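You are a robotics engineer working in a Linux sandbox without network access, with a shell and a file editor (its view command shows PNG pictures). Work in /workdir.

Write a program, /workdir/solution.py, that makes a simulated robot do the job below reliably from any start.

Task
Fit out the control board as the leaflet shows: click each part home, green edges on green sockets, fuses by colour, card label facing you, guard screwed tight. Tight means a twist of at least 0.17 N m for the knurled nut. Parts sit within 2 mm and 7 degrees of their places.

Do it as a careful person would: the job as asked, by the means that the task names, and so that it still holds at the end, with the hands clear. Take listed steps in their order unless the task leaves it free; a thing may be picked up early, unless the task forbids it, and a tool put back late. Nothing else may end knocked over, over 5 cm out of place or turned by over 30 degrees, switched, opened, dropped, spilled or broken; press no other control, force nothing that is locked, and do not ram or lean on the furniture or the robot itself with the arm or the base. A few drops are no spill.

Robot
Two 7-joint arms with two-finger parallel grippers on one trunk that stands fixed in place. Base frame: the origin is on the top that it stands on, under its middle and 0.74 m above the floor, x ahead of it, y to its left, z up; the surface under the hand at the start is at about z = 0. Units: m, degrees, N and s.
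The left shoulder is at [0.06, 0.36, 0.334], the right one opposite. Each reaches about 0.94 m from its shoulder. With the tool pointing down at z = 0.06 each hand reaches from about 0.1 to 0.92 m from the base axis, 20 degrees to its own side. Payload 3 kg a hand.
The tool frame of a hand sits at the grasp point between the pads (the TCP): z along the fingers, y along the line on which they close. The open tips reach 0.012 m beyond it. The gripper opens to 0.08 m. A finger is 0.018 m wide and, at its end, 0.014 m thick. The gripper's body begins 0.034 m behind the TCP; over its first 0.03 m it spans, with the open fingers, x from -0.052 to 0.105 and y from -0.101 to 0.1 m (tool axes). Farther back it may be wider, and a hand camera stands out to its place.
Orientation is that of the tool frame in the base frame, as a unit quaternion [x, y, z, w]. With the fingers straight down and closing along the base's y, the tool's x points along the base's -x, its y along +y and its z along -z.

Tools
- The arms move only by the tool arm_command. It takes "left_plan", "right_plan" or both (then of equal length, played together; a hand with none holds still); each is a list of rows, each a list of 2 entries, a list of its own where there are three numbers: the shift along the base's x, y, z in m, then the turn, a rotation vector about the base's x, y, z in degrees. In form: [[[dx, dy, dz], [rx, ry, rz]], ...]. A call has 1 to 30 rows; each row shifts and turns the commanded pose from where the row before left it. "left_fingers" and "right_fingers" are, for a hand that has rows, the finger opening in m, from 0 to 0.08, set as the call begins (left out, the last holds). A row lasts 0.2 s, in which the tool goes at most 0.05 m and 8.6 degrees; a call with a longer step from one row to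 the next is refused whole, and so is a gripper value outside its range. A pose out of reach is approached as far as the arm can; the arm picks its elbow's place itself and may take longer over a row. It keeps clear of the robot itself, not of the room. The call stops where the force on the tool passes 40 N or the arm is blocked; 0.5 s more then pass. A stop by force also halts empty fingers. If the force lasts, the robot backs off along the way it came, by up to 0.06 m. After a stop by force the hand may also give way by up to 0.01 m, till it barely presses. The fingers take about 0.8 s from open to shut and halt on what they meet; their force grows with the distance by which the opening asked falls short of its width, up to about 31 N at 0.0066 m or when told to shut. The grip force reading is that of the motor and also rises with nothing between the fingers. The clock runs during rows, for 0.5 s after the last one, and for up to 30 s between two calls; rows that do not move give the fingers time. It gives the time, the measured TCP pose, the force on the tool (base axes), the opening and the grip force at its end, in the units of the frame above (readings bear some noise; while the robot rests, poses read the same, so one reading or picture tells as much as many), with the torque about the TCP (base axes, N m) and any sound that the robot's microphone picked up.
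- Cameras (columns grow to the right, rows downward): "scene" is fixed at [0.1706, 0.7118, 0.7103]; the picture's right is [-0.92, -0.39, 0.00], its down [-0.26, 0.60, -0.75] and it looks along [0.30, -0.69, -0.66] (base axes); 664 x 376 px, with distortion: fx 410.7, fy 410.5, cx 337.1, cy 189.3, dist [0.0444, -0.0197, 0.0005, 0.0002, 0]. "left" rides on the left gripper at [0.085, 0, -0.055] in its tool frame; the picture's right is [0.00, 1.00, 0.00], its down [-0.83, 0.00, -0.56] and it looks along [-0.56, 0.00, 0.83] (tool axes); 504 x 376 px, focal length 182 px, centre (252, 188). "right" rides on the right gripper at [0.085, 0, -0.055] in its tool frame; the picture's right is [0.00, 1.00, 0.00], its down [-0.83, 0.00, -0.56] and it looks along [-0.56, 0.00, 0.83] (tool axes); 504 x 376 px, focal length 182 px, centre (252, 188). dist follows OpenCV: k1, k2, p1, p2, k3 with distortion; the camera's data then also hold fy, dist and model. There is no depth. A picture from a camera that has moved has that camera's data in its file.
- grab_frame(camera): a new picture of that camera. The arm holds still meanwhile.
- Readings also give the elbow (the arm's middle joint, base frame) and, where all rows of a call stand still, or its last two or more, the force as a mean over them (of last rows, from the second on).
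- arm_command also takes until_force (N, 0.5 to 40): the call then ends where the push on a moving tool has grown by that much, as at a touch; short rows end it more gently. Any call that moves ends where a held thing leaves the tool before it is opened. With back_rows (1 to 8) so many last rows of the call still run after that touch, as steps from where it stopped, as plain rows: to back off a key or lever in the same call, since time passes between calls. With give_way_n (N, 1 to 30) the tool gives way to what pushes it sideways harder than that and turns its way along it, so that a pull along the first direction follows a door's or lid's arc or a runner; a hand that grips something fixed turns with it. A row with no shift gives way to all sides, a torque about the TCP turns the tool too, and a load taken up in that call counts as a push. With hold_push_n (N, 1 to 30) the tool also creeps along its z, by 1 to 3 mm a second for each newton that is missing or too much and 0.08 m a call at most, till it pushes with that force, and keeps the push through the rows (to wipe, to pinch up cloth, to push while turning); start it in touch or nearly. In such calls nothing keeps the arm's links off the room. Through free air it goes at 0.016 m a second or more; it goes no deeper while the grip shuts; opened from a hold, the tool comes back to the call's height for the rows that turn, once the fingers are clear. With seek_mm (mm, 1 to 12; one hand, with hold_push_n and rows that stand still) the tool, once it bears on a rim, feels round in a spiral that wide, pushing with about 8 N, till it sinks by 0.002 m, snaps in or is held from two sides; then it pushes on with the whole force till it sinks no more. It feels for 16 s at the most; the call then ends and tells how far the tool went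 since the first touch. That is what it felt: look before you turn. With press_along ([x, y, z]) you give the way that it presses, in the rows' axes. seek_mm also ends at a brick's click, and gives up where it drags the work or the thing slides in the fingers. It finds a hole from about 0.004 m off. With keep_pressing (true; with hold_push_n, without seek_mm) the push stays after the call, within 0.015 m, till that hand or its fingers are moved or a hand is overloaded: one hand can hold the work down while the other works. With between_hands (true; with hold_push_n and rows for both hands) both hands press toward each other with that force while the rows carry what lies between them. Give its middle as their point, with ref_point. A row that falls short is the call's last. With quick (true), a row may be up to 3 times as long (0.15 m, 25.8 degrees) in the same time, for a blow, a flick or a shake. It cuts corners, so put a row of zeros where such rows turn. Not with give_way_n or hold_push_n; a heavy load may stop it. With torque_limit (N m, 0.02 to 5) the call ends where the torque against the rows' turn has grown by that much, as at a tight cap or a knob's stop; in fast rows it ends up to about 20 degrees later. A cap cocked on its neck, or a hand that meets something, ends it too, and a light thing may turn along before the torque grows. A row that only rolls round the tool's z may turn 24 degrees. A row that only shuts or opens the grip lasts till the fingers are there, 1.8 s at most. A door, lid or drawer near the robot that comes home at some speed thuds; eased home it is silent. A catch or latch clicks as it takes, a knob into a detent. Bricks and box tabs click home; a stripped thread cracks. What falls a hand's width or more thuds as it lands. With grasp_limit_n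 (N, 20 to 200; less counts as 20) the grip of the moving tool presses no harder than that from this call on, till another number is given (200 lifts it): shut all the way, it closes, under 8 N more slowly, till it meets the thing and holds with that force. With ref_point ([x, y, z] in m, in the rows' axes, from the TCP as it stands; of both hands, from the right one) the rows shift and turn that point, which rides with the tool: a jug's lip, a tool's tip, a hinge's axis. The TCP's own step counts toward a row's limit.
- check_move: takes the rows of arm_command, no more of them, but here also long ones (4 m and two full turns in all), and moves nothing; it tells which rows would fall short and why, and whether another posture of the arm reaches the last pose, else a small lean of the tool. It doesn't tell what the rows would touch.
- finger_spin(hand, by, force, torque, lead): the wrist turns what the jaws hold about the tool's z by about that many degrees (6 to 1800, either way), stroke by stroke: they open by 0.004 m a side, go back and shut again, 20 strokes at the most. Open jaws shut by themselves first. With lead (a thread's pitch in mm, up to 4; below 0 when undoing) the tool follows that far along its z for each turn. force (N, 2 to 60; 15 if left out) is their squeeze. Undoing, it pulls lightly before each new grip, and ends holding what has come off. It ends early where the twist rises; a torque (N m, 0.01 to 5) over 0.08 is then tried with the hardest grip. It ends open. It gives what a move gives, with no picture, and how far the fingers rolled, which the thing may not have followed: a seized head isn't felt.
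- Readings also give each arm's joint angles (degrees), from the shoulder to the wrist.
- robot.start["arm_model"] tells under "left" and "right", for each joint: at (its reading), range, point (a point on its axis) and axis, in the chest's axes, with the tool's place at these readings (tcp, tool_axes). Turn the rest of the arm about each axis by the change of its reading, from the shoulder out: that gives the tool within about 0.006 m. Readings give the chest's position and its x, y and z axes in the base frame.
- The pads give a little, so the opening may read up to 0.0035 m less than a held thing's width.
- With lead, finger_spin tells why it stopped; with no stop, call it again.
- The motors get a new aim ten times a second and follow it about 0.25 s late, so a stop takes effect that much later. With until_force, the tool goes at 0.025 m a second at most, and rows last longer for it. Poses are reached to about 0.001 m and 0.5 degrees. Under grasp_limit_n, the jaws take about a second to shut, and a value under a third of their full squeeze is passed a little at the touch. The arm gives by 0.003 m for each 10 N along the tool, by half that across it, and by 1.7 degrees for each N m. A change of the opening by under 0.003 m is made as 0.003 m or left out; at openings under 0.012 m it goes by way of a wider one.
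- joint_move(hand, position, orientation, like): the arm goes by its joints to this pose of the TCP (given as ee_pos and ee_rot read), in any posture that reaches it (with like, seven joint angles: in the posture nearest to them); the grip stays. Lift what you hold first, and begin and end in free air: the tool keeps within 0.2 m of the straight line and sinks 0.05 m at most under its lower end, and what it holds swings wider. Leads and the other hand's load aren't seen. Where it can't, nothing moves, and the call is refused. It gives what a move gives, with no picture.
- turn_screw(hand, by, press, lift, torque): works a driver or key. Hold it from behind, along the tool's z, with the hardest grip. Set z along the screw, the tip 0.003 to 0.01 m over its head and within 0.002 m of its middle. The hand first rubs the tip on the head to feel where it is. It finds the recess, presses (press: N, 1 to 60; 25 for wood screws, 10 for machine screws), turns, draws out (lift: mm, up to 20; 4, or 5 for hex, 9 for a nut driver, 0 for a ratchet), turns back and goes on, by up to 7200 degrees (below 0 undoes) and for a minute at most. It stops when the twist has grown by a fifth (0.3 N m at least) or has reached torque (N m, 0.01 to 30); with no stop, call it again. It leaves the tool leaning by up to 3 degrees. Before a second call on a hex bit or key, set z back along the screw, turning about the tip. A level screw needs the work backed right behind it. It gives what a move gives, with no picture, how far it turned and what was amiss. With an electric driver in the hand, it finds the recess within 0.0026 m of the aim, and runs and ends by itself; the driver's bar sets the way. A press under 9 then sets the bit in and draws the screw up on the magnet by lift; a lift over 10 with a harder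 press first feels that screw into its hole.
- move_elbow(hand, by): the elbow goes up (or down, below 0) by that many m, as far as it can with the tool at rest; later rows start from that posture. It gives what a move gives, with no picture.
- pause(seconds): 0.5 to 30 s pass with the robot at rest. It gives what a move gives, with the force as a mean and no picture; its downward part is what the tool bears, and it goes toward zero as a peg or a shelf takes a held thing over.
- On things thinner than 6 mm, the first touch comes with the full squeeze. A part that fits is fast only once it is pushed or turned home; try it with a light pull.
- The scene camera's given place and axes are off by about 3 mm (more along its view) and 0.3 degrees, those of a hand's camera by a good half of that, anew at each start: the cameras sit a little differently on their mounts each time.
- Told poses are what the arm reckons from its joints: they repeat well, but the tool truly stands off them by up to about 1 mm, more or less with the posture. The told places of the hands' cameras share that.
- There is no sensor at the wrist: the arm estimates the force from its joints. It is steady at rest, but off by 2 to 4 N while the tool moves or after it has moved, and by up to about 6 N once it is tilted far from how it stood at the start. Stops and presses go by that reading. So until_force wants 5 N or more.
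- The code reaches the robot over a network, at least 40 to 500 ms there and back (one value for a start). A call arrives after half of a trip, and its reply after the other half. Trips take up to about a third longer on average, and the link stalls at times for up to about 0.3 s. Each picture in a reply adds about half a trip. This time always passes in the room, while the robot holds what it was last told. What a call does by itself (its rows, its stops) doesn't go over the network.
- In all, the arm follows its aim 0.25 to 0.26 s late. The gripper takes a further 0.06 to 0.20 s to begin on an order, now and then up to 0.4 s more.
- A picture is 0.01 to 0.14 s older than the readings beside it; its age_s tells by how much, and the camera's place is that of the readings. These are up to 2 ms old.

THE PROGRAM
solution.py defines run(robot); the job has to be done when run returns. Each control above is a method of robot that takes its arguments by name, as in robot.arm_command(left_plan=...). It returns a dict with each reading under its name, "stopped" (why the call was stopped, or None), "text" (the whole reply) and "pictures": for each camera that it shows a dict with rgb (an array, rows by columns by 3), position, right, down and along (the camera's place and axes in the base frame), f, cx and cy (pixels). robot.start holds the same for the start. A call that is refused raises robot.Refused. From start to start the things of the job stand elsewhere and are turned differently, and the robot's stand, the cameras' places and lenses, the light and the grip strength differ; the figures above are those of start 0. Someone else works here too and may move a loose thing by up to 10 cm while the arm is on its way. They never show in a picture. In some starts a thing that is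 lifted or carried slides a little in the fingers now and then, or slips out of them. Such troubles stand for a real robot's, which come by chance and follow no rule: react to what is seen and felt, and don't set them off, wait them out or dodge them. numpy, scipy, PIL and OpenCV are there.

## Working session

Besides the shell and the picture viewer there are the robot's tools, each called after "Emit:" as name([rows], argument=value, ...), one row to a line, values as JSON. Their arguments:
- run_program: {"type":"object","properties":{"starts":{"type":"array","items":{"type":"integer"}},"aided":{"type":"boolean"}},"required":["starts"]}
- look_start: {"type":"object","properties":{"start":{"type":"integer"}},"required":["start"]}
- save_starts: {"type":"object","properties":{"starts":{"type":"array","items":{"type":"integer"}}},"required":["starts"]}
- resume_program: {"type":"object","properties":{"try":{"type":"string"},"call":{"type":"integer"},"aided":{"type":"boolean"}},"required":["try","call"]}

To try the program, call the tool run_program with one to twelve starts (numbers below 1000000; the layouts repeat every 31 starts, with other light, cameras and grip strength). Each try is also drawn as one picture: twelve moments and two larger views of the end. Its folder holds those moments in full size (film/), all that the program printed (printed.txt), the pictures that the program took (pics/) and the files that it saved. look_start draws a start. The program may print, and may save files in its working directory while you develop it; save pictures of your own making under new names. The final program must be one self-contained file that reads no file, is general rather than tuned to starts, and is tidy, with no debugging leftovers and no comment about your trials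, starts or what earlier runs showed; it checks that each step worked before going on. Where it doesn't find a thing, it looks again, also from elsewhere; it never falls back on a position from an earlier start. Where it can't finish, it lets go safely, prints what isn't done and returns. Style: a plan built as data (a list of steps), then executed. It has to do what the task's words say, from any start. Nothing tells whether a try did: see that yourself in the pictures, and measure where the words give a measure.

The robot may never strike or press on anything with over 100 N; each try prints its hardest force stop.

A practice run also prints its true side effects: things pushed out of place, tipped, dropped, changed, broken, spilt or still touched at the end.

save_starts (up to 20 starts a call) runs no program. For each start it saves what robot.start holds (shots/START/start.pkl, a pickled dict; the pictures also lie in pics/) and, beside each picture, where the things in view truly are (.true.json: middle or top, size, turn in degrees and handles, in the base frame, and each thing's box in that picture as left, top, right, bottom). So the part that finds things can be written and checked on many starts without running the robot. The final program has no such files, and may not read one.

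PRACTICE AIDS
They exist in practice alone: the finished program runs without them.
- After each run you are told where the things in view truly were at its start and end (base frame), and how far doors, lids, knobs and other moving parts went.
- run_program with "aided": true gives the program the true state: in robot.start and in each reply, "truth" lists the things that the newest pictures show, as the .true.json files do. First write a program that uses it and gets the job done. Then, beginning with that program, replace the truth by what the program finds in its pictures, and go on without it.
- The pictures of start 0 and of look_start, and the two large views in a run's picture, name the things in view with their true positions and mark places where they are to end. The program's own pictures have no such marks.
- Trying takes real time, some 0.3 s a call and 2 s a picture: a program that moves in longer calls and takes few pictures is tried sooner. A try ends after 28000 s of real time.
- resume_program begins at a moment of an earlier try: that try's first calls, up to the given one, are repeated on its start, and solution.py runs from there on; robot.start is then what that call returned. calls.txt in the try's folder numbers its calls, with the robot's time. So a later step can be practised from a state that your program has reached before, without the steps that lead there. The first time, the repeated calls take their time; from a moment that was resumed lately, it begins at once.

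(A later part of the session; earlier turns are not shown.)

```bash
cd /workdir && sed -n 1,420p src/i_work.py
```

```text
# ---------------------------------------------------------------- the work

LOOKOUTS = [                    # camera places (x, y to the hand's own side, z), for a first look and for further ones
    [(0.40, 0.42, 0.38), (0.40, 0.15, 0.38), (0.26, 0.15, 0.27), (0.27, 0.42, 0.27)],
    [(0.44, 0.28, 0.39), (0.33, 0.28, 0.25), (0.33, 0.06, 0.25), (0.22, 0.20, 0.23)],
    [(0.44, 0.57, 0.38), (0.49, 0.46, 0.38)]]
TRIES = 8
PITCH = 1 * MM                  # of the studs' thread
TWIST = 0.2                     # N m: a little more than a tight nut has to bear


def lookout(hand, x, y, z):
    """The tool's pose in which the hand's camera looks straight down from that place."""
    axes = Ry(34.2) @ DOWN
    return Pose((x, y * SIDES[hand], z) - axes @ CAMERA.p, axes)


class Fitter:
    """Carries out the steps with both arms."""

    def __init__(self, robot):
        readings = dict(robot.start)
        self.arms = {hand: Arm(robot, readings, hand) for hand in SIDES}
        self.table = Table()
        self.planner = Planner(self.table)
        self.troubles = (Setback, robot.Refused, ValueError, cv2.error)
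        self.looks = 0          # how many sets of lookouts the present knowledge comes from

    # getting about

    def go_to(self, arm, posture):
        """Swings the arm to the posture by a clear route, and tells whether it got there."""
        blocks = self.table.blocks() + TABLE_TOP + self.arms[OTHER[arm.hand]].blocks()
        way = route(arm.hand, arm.joints, posture, arm.balls(), blocks)
        for station in way:
            before = arm.joints
            if not arm.swing(station):
                arm.swing(before)
                return False
        return bool(way)

    def travel(self, arm, goal, fingers=None, then=()):
        """Takes the hand through free air to the goal, in a posture in which it can go on through the poses."""
        chain = easy_chain(arm.hand, [goal, *then])
        if fingers is not None:
            arm.open_to(fingers)
        if chain is not None and not self.go_to(arm, chain[0]):
            self.go_to(arm, easiest(postures(arm.hand, lookout(arm.hand, *LOOKOUTS[0][0]))))
            self.go_to(arm, chain[0])
        if not arm.is_at(goal) or (then and not arm.can_follow(then)):
            self.planner.bar(arm.hand, goal)
            raise Unreachable(f'the {arm.hand} hand does not get to {np.round(goal.p, 2)}')

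    def rest(self, arm):
        if not arm.is_at(rest_pose(arm.hand), 0.02):
            self.travel(arm, rest_pose(arm.hand))

    # looking

    def survey(self, wanted):
        """Looks the table over from above; when called again at once, from further places too."""
        views = []
        self.looks = min(self.looks + 1, len(LOOKOUTS))
        for arm in sorted(self.arms.values(), key=lambda arm: arm.is_at(rest_pose(arm.hand), 0.02)):
            pictures = []
            for place in itertools.chain(*LOOKOUTS[:self.looks]):
                with contextlib.suppress(Unreachable):
                    self.travel(arm, lookout(arm.hand, *place), 0.08)
                    pictures.append(arm.picture())
            if len(pictures) > 2:
                arm.mount, arm.white = mount_shift(pictures), table_colour(pictures)
            views += [hand_view(picture, arm.opening, arm.mount, arm.white) for picture in pictures]
            self.rest(arm)
        self.table.survey(views, wanted)
        self.planner.known.clear()

    def look_again(self, arm, thing):
        seen = self.table.seen_again(arm.look(), thing)
        if not seen:
            raise Lost(f'the {thing.kind.name} is no longer where it was')
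        self.table.loose[self.table.loose.index(thing)] = seen
        return seen

    # taking, passing and putting down

    def fetch(self, step):
        """Gets a part of the step's kind into a hand that can seat it, and gives that arm."""
        for _ in range(10):
            way = self.planner.best_way(step)
            if not way:
                self.planner.barred.clear()
                raise Lost(f'no {step.kind.name} is found within reach')
            arm = self.arms[way.hand]
            self.rest(self.arms[OTHER[arm.hand]])
            if way.drag is not None:
                self.drag(arm, way.thing.pose @ way.grasp.pose, way.drag)
                raise Lost(f'the {step.kind.name} had to be dragged out of a tight spot')
            unread = step.kind is CARD and way.thing.pose.R[2, 1] > -0.5 and not self.table.is_racked(way.thing)
            if not self.take(arm, way.thing, way.grasp):
                continue
            if way.aside or way.meeting or unread or not self.table.is_at_place(arm.held, step):
                lifted = arm.pose.raised(LIFT)
                arm.follow(line(arm.pose, lifted, 0.005) + line(lifted, lifted.backed(HOVER), 0.015))
            if way.aside:
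                self.put_down(arm, way.aside)
                continue
            if unread:
                self.check_label(arm)
            return self.pass_on(arm, way) if way.meeting else arm
        raise Setback(f'the {step.kind.name} does not come to hand')

    def take(self, arm, thing, grasp):
        """Takes hold of the thing, unless the hand doesn't get there or a closer look shows it lying otherwise."""
        hover, *onward = approach(thing.pose @ grasp.pose)
        try:
            self.travel(arm, hover, grasp.opening, onward)
        except Unreachable:
            return False
        seen = self.look_again(arm, thing)
        if norm(seen.middle - thing.middle) > 0.006 or norm(turn_between(seen.pose.R, thing.pose.R)) > 10:
            return False
        grasp = self.planner.eased(seen, grasp) or grasp
        tool = seen.pose @ grasp.pose
        arm.open_to(grasp.opening)
        arm.follow(line(arm.pose, tool.backed(0.04), 0.012) + line(tool.backed(0.04), tool.backed(0.025)))
        if not (self.reach_in(arm, tool, seen) and arm.pinch(grasp)):
            self.planner.misses += 1
            self.planner.bar(arm.hand, tool)
            arm.move_to(tool.backed(HOVER))
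            raise Lost(f'the {arm.hand} hand did not get hold of the {thing.kind.name}')
        self.planner.misses = 0
        self.table.loose.remove(seen)
        arm.hold(seen.kind, grasp, seen.pose.R)
        return True

    def reach_in(self, arm, tool, thing):
        """Lowers the open fingers round the thing, down to its support if that is close. Tells if they got there."""
        tips = carried(hand_balls(round(arm.opening / MM)), [tool])
        if clearances(tips, self.table.blocks(thing) + TABLE_TOP)[0] > 1.2 * MM:
            arm.ease_to(tool)
        elif not (arm.ease_to(tool.raised(0.002)) or arm.feel_to(tool.raised(-0.0045))):
            arm.move_to(tool)
        return arm.is_at(tool)

    def drag(self, arm, tool, shift):
        self.travel(arm, tool.raised(LIFT), 0, [tool, tool.shifted(shift)])
        self.planner.bar(arm.hand, tool)
        self.planner.misses = 0
        arm.feel_to(tool.raised(-0.008))
        arm.shift(shift, 0.002, hold_push_n=6, press_along=[0, 0, -1], give_way_n=15)
        arm.shift(Z * LIFT - unit(shift) * 2 * MM)

    def put_down(self, arm, pose):
        """Sets the load down at the pose; again and at a slant, if the jaws then find it hanging on a pad."""
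        tool = pose @ arm.load.pose.inverse()
        self.travel(arm, tool.backed(HOVER).raised(LIFT), then=[tool.raised(LIFT), tool])
        self.table.loose.append(Thing(arm.load.kind, arm.load.kind.settled(pose)))
        for slant in (0, -10, 10, -15, 15, -10, 10):
            slanted = tool @ Pose(R=Ry(slant))
            arm.move_to(slanted.raised(0.025), 0.015)
            arm.feel_to(slanted.raised(-0.004))
            arm.release(SPARE)
            arm.move_to(tool.backed(0.04), 0.015)
            if not arm.pinch(arm.grasp):
                break
        arm.move_to(tool.backed(HOVER))

    def pass_on(self, giver, way):
        """Holds the load out for the other hand to take, and gives that arm."""
        taker, second = self.arms[OTHER[giver.hand]], way.second
        offered = way.meeting @ way.grasp.pose
        self.travel(giver, offered, then=[offered.backed(HOVER)])
        giver.inspect_load(giver.look())
        tool = giver.held.pose @ second.pose
        self.travel(taker, tool.backed(0.045), second.opening, [tool])
        try:
            seen = giver.seen_from(taker.look(), giver.load)
            tool = Pose(seen.middle - giver.held.middle) @ tool
            taker.move_to(tool.backed(0.018), 0.012)
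            taker.ease_to(tool)
            if not (taker.is_at(tool, 0.0025) and taker.pinch(second)):
                self.planner.bar(taker.hand, tool)
                raise Setback(f'the {taker.hand} hand did not get hold of the {seen.kind.name}')
        except Setback:
            taker.move_to(tool.backed(HOVER), 0.015)
            raise
        taker.hold(seen.kind, second, UPRIGHT)
        giver.release(SPARE)
        giver.move_to(giver.pose.backed(HOVER), 0.015)
        self.rest(giver)
        return taker

    def check_label(self, holder):
        """Shows a card to the other hand, from one side after another, until its label tells how it is held."""
        looker, grasp, shares = self.arms[OTHER[holder.hand]], holder.grasp, np.array([0.05, 0, 0, 0])
        for sight in CARD_VIEWS[:2] if grasp.pose.p[2] < CARD.middle[2] else CARD_VIEWS[2:]:
            unsure = np.diff(np.sort(shares))[-1] < 0.15
            if unsure and can_pass(grasp, sight) and (shown := self.planner.meeting(holder.hand, grasp, sight)[1]):
                self.travel(holder, shown @ grasp.pose)
                self.travel(looker, shown @ sight.pose, sight.width)
                view = looker.look()
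                self.rest(looker)
                shares += [holder.seen_from(view, Thing(CARD, holder.load.pose @ turn)).share for turn in CARD_TURNS]
        if shares.argmax():
            turn = CARD_TURNS[shares.argmax()]
            holder.hold(CARD, replace(grasp, pose=turn @ grasp.pose), holder.restful @ turn.R)
            raise Setback('the card is held the wrong way round')

    # seating

    def aim(self, arm, step):
        """Hovers over the step's place, looks at it and at the load, and gives the tool's pose with the part home."""
        effort, seat = self.planner.seating(arm.hand, arm.load.pose, arm.grasp.width, step)
        if effort == NEVER:
            raise Setback(f'the {arm.hand} hand does not reach the place')
        home = self.table.board.pose @ seat @ arm.load.pose.inverse()
        self.travel(arm, home.raised(step.rim + 0.02), then=[home])
        view = arm.look()
        seated = joined(*[thing.mesh for thing in self.table.seated])
        hidden = View(view.image, view.p, view.R, view.f, view.centre, view.blocker + arm.held.mesh + seated)
        board = refined([hidden], self.table.board, (3, 3, 1.5, 1), (1.6, 1.0, 0.6, 0.6), 2)
        arm.inspect_load(view, board.mesh + seated)
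        if is_turned_about([view], arm.held, 15):
            raise Setback(f'the {step.kind.name} is held the wrong way round')
        return board.pose @ seat @ arm.load.pose.inverse()

    def lower(self, arm, home, step):
        """Lowers the load until it bears on something, and tells how far it then is above home."""
        above = home.raised(step.rim + 0.005)
        if arm.pose.p[2] < above.p[2]:
            arm.shift(Z * (above.p[2] - arm.pose.p[2]), 0.005)
        arm.move_to(above, 0.008)
        if arm.feel_to(home.raised(-0.003)):
            arm.bear_down(6)
        return arm.pose.p[2] - home.p[2]

    def gauge(self, arm, step):
        """Like aim, whose picture leaves open how far off the load is along the line of sight: setting it on the rim tells."""
        home = self.aim(arm, step)
        self.lower(arm, (home @ arm.load.pose).turned(Rz(step.skew)) @ arm.load.pose.inverse(), step)
        touched = arm.pose.p[2] - step.rim
        if abs(touched - home.p[2]) > 0.002:
            arm.shift(Z * 0.01, 0.005)
            home = self.aim(arm, step)
        sight = home.R @ (CAMERA.p - arm.load.pose.p)
        return home.shifted(sight * np.clip(touched - home.p[2], -0.004, 0.004) / sight[2])

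    def set_on(self, arm, step):
        """Brings the load to bear on its place, where it may stand already, and gives the tool's pose with it home."""
        if self.table.is_at_place(arm.held, step):
            home = arm.pose.raised(step.seat.p[2] - arm.held.pose.p[2])
            arm.bear_down(6)
        else:
            home = self.gauge(arm, step)
            self.lower(arm, home, step)
        return home

    def leave(self, arm, step):
        """Lets go of the seated load and lifts the hand off."""
        self.table.seated.append(Thing(step.kind, self.table.board.pose @ step.seat))
        arm.release(0.008)
        arm.shift(Z * 0.05, 0.015)

    def click_home(self, arm, step):
        arm.clicked = False
        for radius in (1.2, 2.5, 3.5):
            home = self.set_on(arm, step)
            if arm.pose.p[2] - home.p[2] > step.rim - MM:
                arm.bear_down(10, seek_mm=radius)
            if arm.pose.p[2] - home.p[2] < step.rim - MM and self.press(arm, home):
                return self.leave(arm, step)
            arm.shift(Z * (step.rim + 0.015), 0.005)
        raise Lost(f'the {step.kind.name} does not click home')

    def press(self, arm, home):
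        """Presses straight down, harder and harder, until the load has clicked and bears firmly, and then eases off."""
        start, given = arm.force, np.zeros(3)
        for _ in range(14):
            if arm.force[2] > (13 if arm.clicked else 32) or arm.pose.p[2] < home.p[2] - 0.007:
                break
            shift = np.r_[(arm.force - start)[:2] * 0.1, max((arm.force[2] - 35) * 0.3, -2)] * MM
            given += shift
            if arm.play([[shift.tolist(), STILL[1]], STILL]):
                return arm.clicked
        if arm.force[2] > 6:
            arm.shift(np.r_[-given[:2], (arm.force[2] - 3) * 0.3 * MM], 0.005)
        return arm.clicked

    def lay_on(self, arm, step):
        for _ in range(3):
            home = self.aim(arm, step)
            if self.lower(arm, home, step) > 0.004:
                arm.bear_down(8, seek_mm=3.5)
            if arm.pose.p[2] - home.p[2] < 0.003:
                return self.leave(arm, step)
            arm.shift(Z * 0.02, 0.005)
        raise Lost(f'the {step.kind.name} does not go down over the posts')

    def screw_on(self, arm, step):
        """Starts the nut on its stud and runs it down until it is tight."""
        _, start, sweep = self.planner.stroke(arm.hand, step)
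        for _ in range(3):
            seat = self.set_on(arm, step) @ arm.load.pose
            if self.start_thread(arm, sweep):
                break
            arm.shift(Z * 0.02, 0.005)
        else:
            raise Lost('the nut does not take on its stud')
        arm.load = None
        try:
            self.run_down(arm, Pose(seat.p + Z * arm.grasp.pose.p[2], start), step.rim, sweep)
        finally:
            arm.release(SPARE)
            arm.shift(Z * 0.05, 0.015)
        self.table.seated.append(Thing(NUT, seat))

    def start_thread(self, arm, sweep):
        """Turns the held nut about its own axis, and tells whether it then withstands a light pull."""
        nut, grip = arm.held.pose, arm.load.pose.inverse()
        arm.follow([nut.turned(Rz(-turn)).raised(-PITCH * turn / 360) @ grip for turn in np.arange(7.5, sweep + 1, 7.5)])
        before = arm.pose
        arm.shift(Z * 0.005, 0.002)
        holds = arm.pose.p[2] - before.p[2] < 1.5 * MM
        if holds:
            arm.shift(Z * -0.004)
        return holds

    def run_down(self, arm, low, height, sweep):
        """Turns the nut down its stud, and on until it resists at once twice running. Then the pads slip on it."""
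        sink, firm = PITCH * sweep / 360, []
        for above in np.arange(height - sink, 0, -sink):
            self.grip_again(arm, low.raised(above))
            arm.roll(-sweep, min(sink, above))
        while firm[-2:] != [True, True]:
            if len(firm) == 16:
                raise Lost('the nut does not get tight')
            self.grip_again(arm, low)
            firm.append(bool(arm.roll(-sweep, torque_limit=TWIST)) and arm.rolled_from(low) < 45)
        for _ in range(5):
            self.grip_again(arm, low)
            arm.roll(-min(sweep, 135))

    def grip_again(self, arm, tool):
        arm.release(SPARE)
        arm.roll(arm.rolled_from(tool), -1.5 * MM)
        arm.move_to(tool)
        arm.set_fingers(0)

    # the whole job

    def get_rid(self, arm):
        """Puts the load down on a free spot, or else on whatever is below it."""
        for _ in range(4):
            with contextlib.suppress(Unreachable, ValueError):
                return self.put_down(arm, self.planner.spare_pose(arm))
        arm.feel_to(arm.pose.raised(-arm.pose.p[2]))
        arm.release(SPARE)
        arm.shift(Z * HOVER, 0.015)
        raise Lost(f'the {arm.hand} hand has set its load down where it was')

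    def recover(self):
        """Puts down whatever is held, and takes both hands out of the way."""
        for arm in sorted(self.arms.values(), key=lambda arm: bool(arm.load)):
            try:
                if arm.load:
                    self.get_rid(arm)
            except self.troubles as setback:
                print(setback)
                self.looks = 0
            with contextlib.suppress(*self.troubles):
                self.rest(arm)

    def carry_out(self, step, wanted):
        """Does one step, with fresh looks and further tries where it goes wrong, and tells whether it is done."""
        look = not self.looks
        for _ in range(TRIES):
            try:
                if look:
                    self.survey(wanted)
                step.action(self, self.fetch(step), step)
                return True
            except self.troubles as setback:
                print(f'{step.name}: {setback}')
                self.recover()
                look = type(setback) not in (Setback, Unreachable) or not self.looks
        return False


@dataclass
class Step:
    name: str
    kind: Kind
    seat: Pose          # the part's place in the board's frame
    rim: float          # how far above that it first meets the board
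    action: callable
    skew: float = 20    # the turn with which it can't go in


ACROSS = Rz(-90)        # green edges toward the green sockets, and the card's label toward the robot
PLAN = [
    *[Step(f'driver {name}', DRIVER, at(0, y, 17.1, ACROSS), 6 * MM, Fitter.click_home)
      for name, y in zip(('E1', 'E0', 'Z', 'Y', 'X'), DRIVER_YS)],
    Step('blue fuse', BLUE_FUSE, at(FRONT_X, BLUE_Y, 16.6, ACROSS), 6.4 * MM, Fitter.click_home),
    Step('yellow fuse', YELLOW_FUSE, at(FRONT_X, YELLOW_Y, 16.6, ACROSS), 6.4 * MM, Fitter.click_home),
    Step('wireless module', MODULE, at(FRONT_X, MODULE_Y, 17.1, ACROSS), 6 * MM, Fitter.click_home),
    Step('memory card', CARD, at(FRONT_X, CARD_Y, 14.9, ACROSS), 13.7 * MM, Fitter.click_home),
    Step('guard', GUARD, at(0, 0, 46, ACROSS), 16 * MM, Fitter.lay_on),
    *[Step(f'{name} nut', NUT, at(0, y, 56), 6 * MM, Fitter.screw_on, 0) for name, y in (('right', -POST_Y), ('left', POST_Y))]]


def run(robot):
    fitter = Fitter(robot)
    for arm in fitter.arms.values():
        arm.shift((min(0.5 - arm.pose.p[0], 0), 0, max(0.36 - arm.pose.p[2], 0)), 0.03)
    for done, step in enumerate(PLAN):
        if not fitter.carry_out(step, [later.kind for later in PLAN[done:]]):
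            print('Not done:', ', '.join(later.name for later in PLAN[done:]))
            break
```

```bash
cd /workdir && cat src/f_table.py && cat src/c_space.py
```

```text
# ---------------------------------------------------------------- what is on the table

TABLE_TOP = [block(400, 0, 2000, 4000, -100, 0)]
UNSEEN = [block(400, -1120, 1600, 1000, 0, 280), block(400, 1200, 1600, 1000, 0, 280)]
BEFORE_LOOKING = [block(750, 0, 400, 1400, 0, 265), block(1180, 0, 1000, 4000, 0, 1000), block(400, 0, 2000, 4000, 0, 120)]


def clutter_blocks(views, plan, unexplained, tile=20):
    """Blocks round the other things on the table, as high as the pictures allow them to be."""
    points = plan.point_at(pixel_grid(plan), 0)
    opinions = [np.int8((grown(coloured(view) | (view.seen[..., 0] < -0.55), 1) * 2 - 1) * view.clear) for view in views]
    heights = np.zeros(unexplained.shape)
    for z in np.arange(0.01, 0.16, 0.015):
        votes = np.array([sampled(opinion, view.project(points + z * Z)) for view, opinion in zip(views, opinions)])
        heights[unexplained & (votes.min(0) > -0.5) & ((votes > 0.5).sum(0) > 1)] = z
    blocks = []
    for row, column in itertools.product(*[range(0, size, tile) for size in heights.shape]):
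        part = np.s_[row:row + tile, column:column + tile]
        solid = points[part][heights[part] > 0] / MM
        if len(solid) > 8:
            middle, span = (solid.min(0) + solid.max(0)) / 2, np.ptp(solid, axis=0) + 4
            blocks.append(block(*middle[:2], *span[:2], 0, heights[part].max() / MM + 12))
    return blocks


class Table:
    """What is known of the things on the table."""

    def __init__(self):
        self.leaflet = self.board = self.rack = None
        self.loose, self.seated, self.clutter = [], [], BEFORE_LOOKING
        self.first_views = []
        self.foreign = {}           # for each kind, the clutter that was there while no part of the kind was missing

    def things(self, *without):
        known = (self.leaflet, self.board, self.rack, *self.seated, *self.loose)
        return [thing for thing in known if thing and thing not in without]

    def blocks(self, *without):
        near = [b for thing in self.things(*without) for b in thing.blocks]
        return MAST_BLOCKS + BASE_BLOCKS + UNSEEN + self.clutter + near

    def loose_ones(self, kind):
        return [thing for thing in self.loose if thing.kind is kind]

    def context(self, without=None):
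        return joined(*[thing.mesh for thing in self.things(without)])

    def prepare(self, view, without=None, ignored=LEAFLET_BODY):
        """Gives the view its contrast against the bare table and against the known things on it."""
        view.seen, view.clear = contrast(view, STAND_MESH + ignored.placed(self.leaflet.pose))
        discount(view, self.context(without))
        return view

    def plan(self, views):
        return plan_view([self.prepare(view, ignored=LEAFLET_BODY + LEAFLET_HEM) for view in views])

    def gap(self, spot, *things):
        """How far the spot is from the things, seen from above."""
        return gaps_to([[*spot[:2], 1.5 * MM]], [b for thing in things if thing for b in thing.blocks])[0]

    def is_at_place(self, thing, step):
        """Whether the thing stands in or on the step's place, the right way round."""
        off = (self.board.pose @ step.seat).inverse() @ thing.pose
        square = thing.kind is NUT or any(norm(turn_between(Rz(yaw), off.R)) < 8 for yaw in thing.kind.yaws)
        return square and norm(off.p[:2]) < 4.5 * MM and abs(off.p[2]) < step.rim + 3 * MM

    def is_racked(self, thing):
        return thing.kind is CARD and self.rack and norm(self.rack.pose @ CARD_IN_RACK.p - thing.pose.p) < 0.003

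    def floor(self, points):
        """The height of the board, the rack's floor or the table under the points."""
        plates = [holder.blocks[0] for holder in (self.board, self.rack) if holder]
        return np.max([2 * b.half[2] * (abs(b.pose.inverse() @ points) < b.half - 2 * MM)[..., :2].all(-1) for b in plates], 0)

    def sunk(self, corners):
        """How far a thing with these corners is sunk into what it lies on. From beside, it may reach under the board."""
        floors = np.minimum(self.floor(corners), self.floor(corners.mean(0)) + RACK_FLOOR * MM)
        return (floors - corners[:, 2]).max(initial=0)

    def is_borne(self, thing):
        return gaps_to(thing.pose @ thing.kind.edges, self.blocks() + TABLE_TOP).min() < 5 * MM

    def resting(self, thing):
        return replace(thing, pose=thing.pose.raised(self.sunk(thing.pose @ thing.kind.corners)))

    def steadied(self, views, thing, without=None):
        """The thing; or if it is close enough to the board or the rack for that, the thing as it may lean there."""
        if thing and self.gap(thing.middle, self.board, self.rack) < 0.014:
            return lying_or_leaning(views, thing, self.context(without))
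        return thing

    def survey(self, views, wanted):
        """Finds the board, the leaflet, the rack and the wanted parts, and takes all else for clutter."""
        self.rack, self.loose = None, []
        self.leaflet = Thing(LEAFLET, find_leaflet(views, self.context(self.leaflet)))
        plan = self.plan(views)
        odd = coloured(plan) & plan.clear
        self.board = self.board or believed(find_large(views, plan, BOARD, 8))
        if not self.board:
            return
        aside = covered(plan, self.board.mesh, 2)
        plan.clear &= ~aside
        if GUARD in wanted and (guard := believed(find_large(views, plan, GUARD, 6))):
            self.loose.append(self.steadied(best_views(views, guard.middle, 3), guard))
            aside |= covered(plan, guard.mesh, 2)
        aside |= grown(cv2.morphologyEx((odd & ~aside).astype(np.uint8), cv2.MORPH_OPEN, np.ones((26, 3), np.uint8)), 10)
        plan.clear &= ~aside
        self.rack = believed(find_large(views, plan, RACK, 6))
        plan = self.plan(views)
        plan.clear &= ~aside
        self.find_small(views, plan, wanted)
        known = covered(plan, self.context(), 8)
        wall = placed([block(640, 0, 1000, 4000, 0, 1000)], Pose(self.leaflet.pose.p))
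        clutter = clutter_blocks(views, plan, grown(odd & ~known, 4) & ~known)
        self.foreign.update({kind: clutter for kind in wanted if not self.missing(kind, wanted)})
        self.clutter = clutter + wall
        if not self.first_views:
            self.first_views = [self.prepare(view) for view in views]
            for view in views:
                del view.image, view.odd

    def find_small(self, views, plan, wanted):
        """Finds the wanted parts by their colours or else by any contrast, and the next one also where it may have fallen."""
        if self.rack:
            self.rack, card = card_in_rack(views, self.rack)
            self.keep([card], wanted)
        found = list(self.search_studs(views)) if wanted[0] is NUT else []
        found += self.search_table(views, plan, coloured(plan), SMALL_KINDS, wanted)
        self.keep(found, wanted, 0.5)
        striking = np.linalg.norm(plan.seen, axis=2) > 0.3
        pale = list(self.search_table(views, plan, striking, SMALL_KINDS + [CARD], wanted))
        self.keep(pale, wanted, 0.7)
        if self.missing(wanted[0], wanted):
            found += self.search_strays(views, wanted[0])
        self.keep(found + [thing for thing in pale if thing.kind is CARD], wanted)

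    def missing(self, kind, wanted):
        return wanted.count(kind) - len(self.loose_ones(kind))

    def keep(self, things, wanted, share=0.35):
        """Takes the surest of the things for the wanted parts, if they explain that share of the edges round them."""
        for thing in sorted((thing for thing in things if thing.share > share), key=lambda thing: -thing.share):
            foreign = thing.share < 0.6 and gaps_to([thing.middle], self.foreign.get(thing.kind, []))[0] == 0
            known = any(norm(thing.middle - other.middle) < 0.01 for other in self.loose + self.seated)
            if self.missing(thing.kind, wanted) and not (foreign or known):
                self.loose.append(self.resting(thing))

    def recognise(self, views, kinds, spot):
        near = best_views(views, spot, 4)
        return self.steadied(near, recognised(near, kinds, spot, self.floor(spot), self.context()))

    def search_table(self, views, plan, mask, kinds, wanted):
        """What might be a missing part of those kinds, in the plan's patches that no known part accounts for."""
        kinds = [kind for kind in kinds if self.missing(kind, wanted)]
        spots = [spot for spot in small_spots(plan, mask & plan.clear) if kinds and self.gap(spot, *self.loose) > 2 * MM]
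        return filter(None, [self.recognise(views, kinds, spot) for spot in spots])

    def search_studs(self, views):
        """What might be a nut that has been left on a stud."""
        for y in (-POST_Y, POST_Y):
            guess = Thing(NUT, self.board.pose @ at(0, y, STUD_TOP - 2))
            near = best_views(views, guess.middle, 4)
            found = refined(near, guess, (1, 1, 3, 1), context=self.context())
            if colours_agree(near, found):
                yield found

    def search_strays(self, views, kind):
        """What might be a part of the kind that has fallen, however and on whatever it has come to rest."""
        pairs = [(self.prepare(view), first) for view in views for first in self.first_views if norm(view.p - first.p) < 0.01]
        for spot in stray_spots(pairs, kind, joined(*[thing.mesh for thing in self.loose + self.seated]), 3):
            near = best_views(views, spot, 5)
            fits = [found_tumbled(near, kind, spot, self.context(), self.sunk), self.recognise(views, [kind], spot)]
            fits = [fit for fit in fits if fit and self.is_borne(fit) and (fit.share > 0.5 or colours_agree(near, fit))]
            yield from fits
            if any(fit.share > 0.6 for fit in fits):
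                break

    def seen_again(self, view, thing):
        """The loose thing as a closer picture shows it, at or near the place where it was; None if it is gone."""
        views, context = [self.prepare(view, thing)], self.context(thing)
        if self.is_racked(thing):
            return self.seen_by_rack(views, thing)
        fits = [right_way_round(views, refined(views, thing, context=context), 8)]
        if fits[0].share < (0.55 if thing.level < 0.01 else 0.3) or thing.kind is NUT:
            fits.append(recognised(views, [thing.kind], thing.middle, thing.level, context, 0.025))
        seen = max(filter(None, fits), key=lambda fit: fit.merit * (1.05 if fit is fits[0] else 1))
        return self.resting(seen) if believed(seen) or (seen.share > 0.12 and colours_agree(views, seen)) else None

    def seen_by_rack(self, views, card):
        """The card in its slot. Edge on it looks much like an empty slot, so the rack round it tells where it is."""
        in_slot = self.rack.pose.inverse() @ card.pose
        rack = believed(refined(views, self.rack, scales=(2.5, 1.6, 1.0, 0.6, 0.6), fine=2, context=card.mesh))
        self.rack = rack or self.rack
        return rack and replace(card, pose=rack.pose @ in_slot)

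    def free_spots(self, origin, count):
        """Places on the bare table with room for a part and the fingers round it, the handiest first."""
        spots = np.array(list(itertools.product(np.arange(0.16, 0.50, 0.02), np.arange(-0.42, 0.43, 0.02), [0.0])))
        spots = spots[gaps_to(spots, self.blocks(), 0.05) > 0.042]
        kept = []
        for spot in sorted(spots, key=lambda spot: norm(spot - (0.34, 0, 0)) + 0.3 * norm(spot - origin)):
            if len(kept) < count and all(norm(spot - other) > 0.07 for other in kept):
                kept.append(spot)
        return kept


def believed(thing):
    """The thing, if its model explains enough of the edges round it. The board and the rack bear much else."""
    return thing if thing and thing.share > (0.15 if thing.kind in (BOARD, RACK) else 0.35) else None


# ---------------------------------------------------------------- clearances

@dataclass
class Block:
    """A box, swollen round its z by radius: one without length and breadth is a cylinder."""
    pose: Pose
    half: np.ndarray
    radius: float = 0.0


def block(x, y, long_x, long_y, z0, z1, radius=0):
    return Block(at(x, y, (z0 + z1) / 2), np.array([long_x, long_y, z1 - z0]) * MM / 2, radius * MM)


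def placed(blocks, pose):
    return [Block(pose @ b.pose, b.half, b.radius) for b in blocks]


def balls_in(blocks):
    """Balls (x, y, z, radius) that fill the blocks."""
    balls = []
    for b in blocks:
        radius = np.clip(b.half.min() / 2, min(b.half.min(), 2.5 * MM), 16 * MM)
        lines = [np.linspace(-h, h, 1 + int(np.ceil(2 * h / max(1.5 * radius, 5 * MM)))) for h in b.half - radius]
        balls += [[*(b.pose @ np.array(point)), radius] for point in itertools.product(*lines)]
    return np.array(balls)


def carried(balls, poses):
    """The balls as they stand at each of the poses."""
    return np.array([np.c_[pose @ balls[:, :3], balls[:, 3]] for pose in poses])


def clearances(sets, blocks, far=0.03):
    """For each set of balls, its least distance from the blocks, up to far."""
    gaps = np.full(len(sets), far)
    low, high = (sets[..., :3] - sets[..., 3:]).min(1) - far, (sets[..., :3] + sets[..., 3:]).max(1) + far
    for b in blocks:
        reach = abs(b.pose.R) @ b.half + b.radius
        near = ((b.pose.p + reach > low) & (b.pose.p - reach < high)).all(1)
        if near.any():
            beyond = np.maximum(abs((sets[near, :, :3] - b.pose.p) @ b.pose.R) - b.half, 0)
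            aside = np.maximum(np.hypot(beyond[..., 0], beyond[..., 1]) - b.radius, 0)
            gaps[near] = np.minimum(gaps[near], (np.hypot(aside, beyond[..., 2]) - sets[near, :, 3]).min(1))
    return gaps


def gaps_to(points, blocks, far=0.03):
    return clearances(np.c_[points, np.zeros(len(points))][:, None], blocks, far)
```

```bash
cd /workdir && cat src/d_models.py; cat hook.py chaos3.py resume.py sub.py
```

```text
# ---------------------------------------------------------------- the things (millimetres, z up from the table)

PCB_TOP, SOCKET_TOP, CARD_SLOT_TOP, POST_TOP, STUD_TOP = 14.6, 23.1, 28.6, 46, 62


def socket(material, x, y, outer, inner, top=SOCKET_TOP, sides=None):
    inside, outside = rectangle(x, y, *inner), rectangle(x, y, *outer)
    body = tube(sides or material, outside, inside, PCB_TOP, top - 0.2) + box('slot', x, y, *inner, PCB_TOP, PCB_TOP + 1)
    return body + tube(material, outside, inside, top - 0.2, top)


def socket_pair(x, y, apart):
    return joined(*[socket(colour, x, y + side * apart / 2, (23.1, 5.2), (20.7, 2.4))
                    for colour, side in (('green', 1), ('black', -1))])


DRIVER_YS = [-56, -28, 0, 28, 56]
FRONT_X, MODULE_Y, BLUE_Y, YELLOW_Y, CARD_Y, POST_Y = -58, -8, 72, 38, -62, 85
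BOARD_MESH = joined(
    box('white', -28, 0, 135.2, 209.6, 0, 3.2), box('red', -28, 0, 120, 196, 13, PCB_TOP),
    box('black', -29, -29, 13.8, 13.8, PCB_TOP, 16), box('white', -30, -47, 4, 10, PCB_TOP, 17.3),
    *[socket_pair(0, y, 12.7) + rod('steel', 24, y, 7, PCB_TOP, 20.7) for y in DRIVER_YS],
    socket_pair(FRONT_X, MODULE_Y, 22.9),
    socket('blue', FRONT_X, BLUE_Y, (10, 24.4), (3.2, 16.7)), socket('yellow', FRONT_X, YELLOW_Y, (10, 24.4), (3.2, 16.7)),
    socket('white', FRONT_X, CARD_Y, (8, 30.2), (4.3, 26.2), CARD_SLOT_TOP, 'mirror'),
    *[rod('mirror', 0, y, 10.2, PCB_TOP, POST_TOP - 0.2, 6) + rod('brass', 0, y, 10.2, POST_TOP - 0.2, POST_TOP, 6)
      + rod('steel', 0, y, 6, POST_TOP, STUD_TOP) + box('white', -28, np.sign(y) * 116, 23.2, 21.6, 0, 3.2)
      for y in (-POST_Y, POST_Y)])
BOARD_BLOCKS = [
    block(-28, 0, 120, 196, 0, PCB_TOP), block(-28, 0, 138, 212, 0, 3), block(-28, 0, 26, 256, 0, 3), block(-29, -37, 14, 30, 0, 17),
    block(0, 0, 24, 130, 0, SOCKET_TOP), block(24, 0, 8, 120, 0, 20.7), block(FRONT_X, MODULE_Y, 24, 29, 0, SOCKET_TOP),
    block(FRONT_X, 55, 10, 59, 0, SOCKET_TOP), block(FRONT_X, CARD_Y, 8, 30.2, 0, CARD_SLOT_TOP),
    *[block(0, y, 0, 0, 0, STUD_TOP, 5) for y in (-POST_Y, POST_Y)]]

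RACK_FLOOR = 4.8
RACK_SLOTS = [(-50, 17, 12.5), (0, 17, 12.5), (50, 26, 18)]          # x, length, top
RACK_MESH = joined(box('white', 0, 0, 150, 32, 0, RACK_FLOOR), *[
    tube('white', rectangle(x, 0, long + 6, 10), rectangle(x, 0, long, 3), RACK_FLOOR, top, 'slot')
    for x, long, top in RACK_SLOTS])
CARD_IN_RACK = at(50, 0, RACK_FLOOR)
RACK_BLOCKS = [block(0, 0, 150, 32, 0, RACK_FLOOR)] + [block(x, 0, long + 6, 10, 0, top) for x, long, top in RACK_SLOTS]

LEAFLET_FACE = at(-96.5, 0, 0, Ry(30))          # its z runs up the sheet, which leans away
LEAFLET_HEM = box('white', 1, 0, 2, 420, 0, 60).placed(LEAFLET_FACE)
LEAFLET_BODY = box('white', 1, 0, 2, 420, 60, 306).placed(LEAFLET_FACE) + box('white', 76, 0, 41, 420, 0, 265)
LEAFLET_BLOCKS = [*placed([block(2, 0, 4, 420, 0, 30), block(2, 0, 16, 430, 30, 312)], LEAFLET_FACE), block(76, 0, 60, 440, 0, 270)]
LEAFLET_PICTURES = [(136, 224, 100, 55), (0, 220, 82, 42), (-155, 217, 88, 45), (139, 130, 110, 55), (19, 130, 95, 52),
                    (-135, 125, 66, 32), (136, 34, 66, 32), (0, 48, 98, 50), (-135, 43, 98, 55)]

STAND_MESH = joined(
    rod('black', 0, 0, 98, 0, 70, 12), box('black', -28, 0, 186, 48, 70, 104), rod('black', 0, 0, 50, 104, 500),
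    *[rod('white', 50, y, 170, 0, 420, 12) + box('white', -20, y, 150, 190, 0, 20) for y in (-360, 360)])
MAST_BLOCKS = [block(0, 0, 0, 0, 0, 84, 50), block(-28, 0, 186, 48, 84, 104), block(0, 0, 0, 0, 0, 1000, 27)]
BASE_BLOCKS = [b for y in (-360, 360) for b in (block(20, y, 80, 0, 0, 140, 72), block(-20, y, 150, 190, 0, 20),
                                                block(60, y, 0, 0, 140, 400, 70))]


def pin_rows(apart):
    """The green and the black pin row of a plug-in part."""
    return joined(*[
        joined(box(colour, x, 0, 2.6, 20.4, 6, 8.2), box(colour, x, 0, 2.5, 20.4, 10.2, 12.1),
               *[box('pin', x, (i - 3.5) * 2.54, 0.9, 0.9, 0, 6) for i in range(8)])
        for colour, x in (('green', -apart / 2), ('black', apart / 2))])


def fuse_mesh(colour):
    return joined(box(colour, 0, 0, 18, 4, 6.4, 17), box(colour, 0, 0, 19, 5.2, 17, 19.4),
                  *[box('steel', x, 0, 5.3, 0.8, 0, 6.4) for x in (-4.7, 4.7)])


DRIVER_MESH = joined(
    pin_rows(12.7), box('white', 0, 0, 15.2, 20.6, 8.2, 10.2), box('mint', -7.65, 0, 0.1, 20.4, 8.2, 10.2),
    box('blue', 0, 0, 9, 13.2, 10.2, 13.8), *[box('blue', 0, i * 3, 9, 1.2, 13.8, 23.9) for i in range(-2, 3)])
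MODULE_MESH = joined(pin_rows(22.9), box('navy', 0, 0, 25.4, 32, 8.2, 10.2), box('steel', 0, -3, 17, 16.2, 10.2, 12.7))
CARD_MESH = box('black', 0, 0, 24, 2.1, 0, 32) + box('label', 0, -1.1, 21, 0.1, 8.5, 30.5)
NUT_MESH = joined(*[tube('brass', circle(0, 0, wide, 16), circle(0, 0, 6.1, 16), z0, z1, 'slot')
                    for wide, z0, z1 in ((12, 0, 4.5), (23.8, 4.5, 14.3))])
GUARD_MESH = joined(
    *[box('teal', 0, y, 155, 4.5, 0, 10) for y in (-16.75, 16.75)],
    *[box('teal', x, 0, 3.7, 29, 0, 10) for x in (-75.65, -42.5, -14.2, 14.2, 42.5, 75.65)],
    *[tube('teal', circle(x, 0, 22.6), circle(x, 0, 7.5), 0, 10) for x in (-POST_Y, POST_Y)])


CAMERA = at(85, 0, -55, np.array([[0, 1, 0], [-0.827, 0, -0.5622], [-0.5622, 0, 0.827]]).T)     # in the tool frame


def pads_mesh(opening):
    return joined(*[box('pad', 0, side * (opening / 2 / MM + 7), 18, 14, -7, 11) for side in (-1, 1)])


def knuckles_mesh(opening):
    """The rest of what a hand's camera sees of that hand, in the tool frame."""
    return joined(box('white', 0, 0, 42, 200, -90, -34),
                  *[box('white', 0, side * (opening / 2 / MM + 16), 20, 21, -36, -7) for side in (-1, 1)])


def hand_blocks(opening):
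    """The fingers, body, camera, camera mount and flange, in the tool frame."""
    gap = opening / 2 / MM
    fingers = [block(0, side * (gap + out), 18, thick, z0, z1) for side in (-1, 1)
               for out, thick, z0, z1 in ((7, 14, -7, 12), (12, 16, -20, -7), (17, 20, -36, -20))]
    body = [block(0, 0, 48, 204, -66, -33), block(0, 0, 62, 204, -106, -62), block(0, 0, 96, 96, -160, -104)]
    return fingers + body + placed([block(0, 0, 48, 48, -28, 2)], CAMERA) + [block(55, 0, 70, 46, -95, -58), block(-37, 0, 30, 44, -90, -41)]


SPARE = 0.012           # how much wider than a part the jaws open, where there is room


@dataclass(eq=False)
class Grasp:
    """The tool's pose in a part's frame, and the part's width between the jaws."""
    pose: Pose
    width: float
    cost: float = 0.0
    slack: float = 0.0          # how much narrower it may get as it turns square to the pads
    leeway: float = 3 * MM      # how much higher it may be taken
    spare: float = SPARE

    @property
    def opening(self):
        return self.width + self.spare


def grasp(tcp, along, camera, width, cost=0.0):
    """A grasp with the fingers pointing along one axis and the camera standing out toward another."""
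    return Grasp(at(*tcp, np.array([camera, np.cross(along, camera), along]).T), width * MM, cost)


def grasps_from_above(z, width, yaws=(0, 180), tilt=0):
    """Grasps with the TCP at the height z, closing along the part's y, leaning about a point near the pads' middle."""
    return [Grasp(at(0, 0, z - 4, Rz(yaw) @ Ry(tilt) @ DOWN).backed(4 * MM), width * MM, 0.12 * tilt ** 2) for yaw in yaws]


def grasps_from_beside(axis, reach, z, width, lean=0):
    """Grasps of a part's lower end from either side, which leave its top to the other hand."""
    c, s = np.cos(np.radians(lean)), np.sin(np.radians(lean))
    return [grasp(out * reach + z * Z, s * Z - c * out, -c * Z - s * out, width) for out in (axis, -axis)]


def grasps_from_below(axis, z, width):
    return [grasp(z * Z, Z, side * np.cross(axis, Z), width, 20) for side in (1, -1)]


@dataclass(eq=False)
class Kind:
    """A kind of thing. A part's frame has z up from its lower end as it sits on the board."""
    name: str
    mesh: Mesh
    rests: list                                     # (way it can lie, degrees after which it looks the same again)
    fitting: list = field(default_factory=list)     # grasps in which it can be put in its place
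    passing: list = field(default_factory=list)     # grasps from which the other hand can take it in one of those
    yaws: tuple = (0,)                              # the turns with which it fits its place
    blocks: list = None

    def __post_init__(self):
        self.corners = np.unique(self.mesh.quads.reshape(-1, 3), axis=0)
        self.middle = (self.corners.min(0) + self.corners.max(0)) / 2
        size, quads = np.ptp(self.corners, axis=0), self.mesh.quads
        self.edges = np.unique(np.linspace(quads, np.roll(quads, 1, axis=1), 9).reshape(-1, 3).round(4), axis=0)
        self.core = self.middle + size * list(itertools.product(np.linspace(-0.25, 0.25, 5), repeat=3))
        self.blocks = self.blocks or [Block(Pose(self.middle), size / 2)]

    def settled(self, pose):
        """The pose in which it comes to rest when it is let go on the table."""
        R = pose.R
        up = max((Rz(yaw) @ rest[2] for rest, _ in self.rests for yaw in self.yaws), key=lambda up: up @ R[2])
        tipping = turn_by(np.degrees(np.arccos(min(up @ R[2], 1))) * unit(np.cross(up, R[2])))
        return self.lying(R @ tipping if up @ R[2] > 0.5 else R, pose @ self.middle)

    def lying(self, R, spot, level=0.0):
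        """Its pose when it rests at that level, turned by R, with its middle over the spot."""
        x, y = np.asarray(spot[:2]) - (R @ self.middle)[:2]
        return Pose((x, y, level - (self.corners @ R[2]).min()), R)


ROUND = tuple(range(0, 360, 15))

DRIVER = Kind(
    'stepper driver', DRIVER_MESH,
    [(R, 360) for R in (Ry(105) @ Rz(180), Ry(105), UPRIGHT, Rx(180), Rx(105), Rx(-105))],
    grasps_from_above(26.5, 12.5),
    grasps_from_beside(X, 7.2, 3.4, 20.4) + grasps_from_beside(Y, 6, 1.8, 15.2, 5) + grasps_from_below(Y, 0.4, 20.4))
BLUE_FUSE, YELLOW_FUSE = (Kind(
    colour + ' fuse', fuse_mesh(colour), [(Rx(87), 360), (UPRIGHT, 180), (Rx(180), 180), (Ry(88), 360)],
    grasps_from_above(26.2, 4.6),
    grasps_from_beside(Y, 10, 2.6, 17.5, 2) + grasps_from_beside(X, 7, 2, 4.6) + grasps_from_below(X, -0.5, 17.5), (0, 180))
    for colour in ('blue', 'yellow'))
MODULE = Kind(
    'wireless module', MODULE_MESH, [(R, 360) for R in (UPRIGHT, Rx(180), Ry(88), Ry(-88))],
    grasps_from_above(17.7, 31.6), grasps_from_below(X, 0, 25.6))
CARD = Kind(
    'memory card', CARD_MESH, [(Rx(90), 180)] + [(R, 360) for R in (Rx(-90), UPRIGHT, Rx(180), Ry(90), Ry(-90))],
    [grasp for tilt in (0, 15, -15, 30, -30, 45) for grasp in grasps_from_above(31.2 + abs(tilt) / 15, 2.1, tilt=tilt)],
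    grasps_from_beside(Y, 12, 7, 24, 2) + grasps_from_beside(X, 9, 4, 2.1) + grasps_from_below(Y, 0, 2.1))
CARD_TURNS = [Pose(), Pose(R=Rz(180)), at(0, 0, 32, Ry(180)), at(0, 0, 32, Rx(180))]       # only its label tells these apart
CARD_VIEWS = [Grasp(turn @ at(0, 0, 16, Rx(15) @ Rz(90) @ DOWN).backed(0.06), 0.05) for turn in CARD_TURNS]
GUARD = Kind('guard', GUARD_MESH, [(UPRIGHT, 180)], grasps_from_above(14.5, 37.6), yaws=(0, 180))
NUT = Kind(
    'knurled nut', NUT_MESH, [(UPRIGHT, 1), (Rx(180), 1), (Ry(90), 360)], grasps_from_above(14.5, 24.6, ROUND),
    grasps_from_beside(X, 8, 5, 24.6, 30) + grasps_from_below(X, 0, 24.6) + grasps_from_below(Y, 0, 24.6),
    blocks=[block(0, 0, 0, 0, 0, 14, 12.4)])
SMALL_KINDS = [DRIVER, BLUE_FUSE, YELLOW_FUSE, MODULE, NUT]
BOARD = Kind('board', BOARD_MESH, [(UPRIGHT, 360)], blocks=BOARD_BLOCKS)
RACK = Kind('rack', RACK_MESH, [(UPRIGHT, 180)], blocks=RACK_BLOCKS)
LEAFLET = Kind('leaflet', LEAFLET_HEM, [(UPRIGHT, 360)], blocks=LEAFLET_BLOCKS)


@dataclass(eq=False)
class Thing:
    kind: Kind
    pose: Pose
    share: float = 1.0          # of the edges round it that its model explains
    amount: float = 0.0

    @property
    def mesh(self):
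        return self.kind.mesh.placed(self.pose)

    @property
    def blocks(self):
        return placed(self.kind.blocks, self.pose)

    @property
    def middle(self):
        return self.pose @ self.kind.middle

    @property
    def level(self):
        """How high above the table it rests."""
        lowest = (self.pose @ self.kind.corners)[:, 2].min()
        return lowest if lowest > 2 * MM else 0.0

    @property
    def merit(self):
        """The evidence for it, marked down unless it lies in its usual way."""
        return self.amount * (1.0 if self.pose.R[2] @ self.kind.rests[0][0][2] > 0.9 else 0.85)


# ================= development hooks
import pickle, time, traceback, sys, builtins
np.set_printoptions(precision=4, suppress=True, linewidth=200)
_LOG = open('log.txt', 'w', buffering=1)
_S = dict(n=0, pic=0, clock=0, depth=0, truth=None, fit=None)
def log(*a): builtins.print(f"{_S['n']:4d} {_S['clock']:6.1f} " + ' ' * _S['depth'], *a, file=_LOG)
def print(*a):
    log('PRINT', *a); builtins.print(_S['n'], *a)
def _mm(p): return '[' + ' '.join(f'{v * 1e3:.1f}' for v in p) + ']'
def attitude(R):
    axis = np.cross(-Z, R[:, 2])
    lean = unit(axis) * np.degrees(np.arctan2(norm(axis), -R[2, 2]))
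    return heading(-turn_by(-lean) @ R), lean
def _att(R):
    y, l = attitude(R); return f'y{y:.0f} l{l[0]:.0f},{l[1]:.0f}'
def _d(o):
    if isinstance(o, Arm): return o.hand
    if isinstance(o, Step): return o.name
    if isinstance(o, Pose): return _mm(o.p) + _att(o.R)
    if isinstance(o, Thing): return f'{o.kind.name}{_mm(o.middle)}h{heading(o.pose.R):.0f} up{o.pose.R[2].round(2)} s{o.share:.2f}'
    if isinstance(o, Way): return f'Way({o.cost:.0f} {o.hand} {_d(o.thing)} w{o.grasp.width * 1e3:.1f} meet {_d(o.meeting)} aside {_d(o.aside)} sp{o.grasp.spare * 1e3:.0f} drag {o.drag})'
    if isinstance(o, (float, np.floating)): return f'{o:.4f}'
    if isinstance(o, (bool, np.bool_, int, str)) or o is None: return str(o)
    return '.'
class Spy:
    def __init__(s, r): s.r = r; s.start = r.start; s.Refused = r.Refused; s.last = dict(r.start)
    def __getattr__(s, name):
        def call(**k):
            _S['n'] += 1
            try: r = getattr(s.r, name)(**k)
            except s.Refused as e: log('REFUSED', name, str(e)[:200]); raise
            _S['clock'] = r.get('clock', _S['clock'])
            if name == 'grab_frame':
                c = k['camera']; _S['truth'] = r.get('truth')
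                pickle.dump(dict(r['pictures'][c], truth=r.get('truth'), reads={a: b for a, b in s.last.items() if a != 'pictures'}), open(f"p{_S['n']:04d}.pkl", 'wb'))
                log('. pic', c)
            elif name == 'check_move':
                bad = [f'{a}: {b}' for a, b in r.items() if 'short' in a]
                if bad: log('. check', str(bad)[:300])
            else:
                s.last.update(r); h = k.get('hand') or ('left' if 'left_plan' in k else 'right')
                o = {a: b for a, b in k.items() if 'plan' not in a and a not in ('like', 'position', 'orientation', 'hand')}
                extra = [l for l in r['text'].split('\n') if not l.startswith(('left', 'right', 'chest', 'clock', 'stopped', 'stops so'))]
                log('.', h[0], name[:5], len(k.get(h + '_plan', ())), ' '.join(f"{a.split('_')[-1]}={b if not isinstance(b, float) else round(b, 4)}" for a, b in o.items()), '->',
                    _d(Pose(r[h + '_ee_pos'], Rotation.from_quat(r[h + '_ee_rot']).as_matrix())), 'F', r[h + '_contact_force'], 'T', r[h + '_wrist_torque'][2], 'op', r[h + '_opening'], r[h + '_grip_force'],
                    'q', ' '.join(f'{q:.0f}' for q in r[h + '_joint angles']), (r['stopped'] or '').split(';')[0][:150], str(extra)[:300] if extra else '')
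            return r
        return call
def _wrap(cls, name):
    f = getattr(cls, name)
    def g(self, *a, **k):
        log(name, *[_d(x) for x in a]); _S['depth'] += 1; t = time.process_time()
        try:
            r = f(self, *a, **k)
        finally: _S['depth'] -= 1
        if r is not None: log(name, '=', _d(r), f'cpu {time.process_time() - t:.1f}')
        if name in ('look_again', 'seen_from'): _err(r)
        if name == 'inspect_load': log('  load', _mm(self.load.pose.p - self.grasp.pose.inverse().p), f'sw{turn_between(self.grasp.pose.inverse().R, self.load.pose.R)[1]:.1f}', f's{self.load.share:.2f}'); _err(self.held)
        if name == 'survey':
            for t in self.table.things(): log('  found', _d(t))
        return r
    setattr(cls, name, g)
def _err(thing):
    if _S['truth']:
        t = min(_S['truth'], key=lambda t: norm(t['centre'] - thing.middle)); log('  TRUTH', t['name'], t['centre'], t.get('yaw'), t.get('tilt'), 'err', _mm(thing.middle - t['centre']))
for _n in [n for n, f in vars(Fitter).items() if callable(f) and n not in ('__init__', 'clear_for', 'rest', 'grip_again')]: _wrap(Fitter, _n)
_wrap(Planner, 'best_way'); _wrap(Arm, 'inspect_load'); _wrap(Arm, 'seen_from')
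for _s in PLAN: _s.action = getattr(Fitter, _s.action.__name__)
_run = run
def run(robot):
    try: _run(Spy(robot))
    except Exception:
        log(traceback.format_exc()); builtins.print(traceback.format_exc()[-400:])
    log('END cpu', time.process_time())

# ================= forced drops (development only)
import random
_rng = random.Random()
_C = dict(mode=None, wanted=[])
_carry = Fitter.carry_out
TRIES = 6
def _carry_out(self, step, wanted):
    _C['mode'] = _rng.choice(['board', 'far', 'far', 'far', 'near']) if _rng.random() < (0.25 if step.kind is GUARD else 0.42) else None
    if not _carry(self, step, wanted): print('FAILED', step.name); return step.kind is not GUARD
    return True
Fitter.carry_out = _carry_out
def _drop(arm):
    _C['mode'] = None; name = arm.load.kind.name; arm.load = None
    arm.set_fingers(arm.opening + 0.01); log('DROP', name); arm.set_fingers(0)
    raise Lost('FORCED')
_travel = Fitter.travel
def _travel2(self, arm, *a, **k):
    if arm.load and _C['mode'] in ('far', 'near'):
        b = self.table.board.pose.p
        for _ in range(40):
            p = np.array([_rng.uniform(0.17, 0.58), b[1] * 0.5 + _rng.uniform(-0.40, 0.40), 0.09])
            if _C['mode'] == 'near' or arm.load.kind is GUARD:
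                t = _rng.choice([self.table.board, self.table.rack or self.table.board] + self.table.loose_ones(GUARD)); p = np.r_[t.middle[:2] + [_rng.uniform(-0.04, 0.04), _rng.uniform(-0.06, 0.06)], 0.11 if t is self.table.board else 0.075]
            goal = Pose(p, arm.pose.R)
            if self.planner.effort(arm.hand, [goal], 0.06) < 600 and clearances(carried(arm.balls(), [goal]), self.table.blocks())[0] > 0.015:
                with contextlib.suppress(Unreachable): _travel(self, arm, goal)
                break
        _drop(arm)
    return _travel(self, arm, *a, **k)
Fitter.travel = _travel2
_aim = Fitter.aim
def _aim2(self, arm, step):
    r = _aim(self, arm, step)
    if _C['mode'] == 'board':
        if _rng.random() < 0.6: arm.move_to(r.raised(step.rim + 0.006))
        _drop(arm)
    return r
Fitter.aim = _aim2
_print = print
def print(*a):
    if 'FORCED' in str(a): log('PRINT', *a)
    else: _print(*a)

# ================= resuming at a later step (development only)
_FIRST = 8
_run2 = run
def run(robot):
    global PLAN
    if robot.start['clock'] > 50:
        before, PLAN = PLAN[:_FIRST], PLAN[_FIRST:_FIRST + 1]
        if '_carry' in globals(): Fitter.carry_out = _carry
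        plan = Table.plan
        def plan2(self, views):
            if self.board and not self.seated: self.seated = [Thing(s.kind, self.board.pose @ s.seat) for s in before]
            return plan(self, views)
        Table.plan = plan2
    _run2(robot)
def sub(f,a,b,n=1):
    f='/workdir/src/'+f+'.py' if '.' not in f else f
    s=open(f).read(); assert s.count(a)>=1,(f,a); open(f,'w').write(s.replace(a,b) if n==0 else s.replace(a,b,n))
def between(f,a,b,new):
    f='/workdir/src/'+f+'.py' if '.' not in f else f
    s=open(f).read(); i=s.index(a); j=s.index(b,i) if b else len(s); open(f,'w').write(s[:i]+new+s[j:])
```

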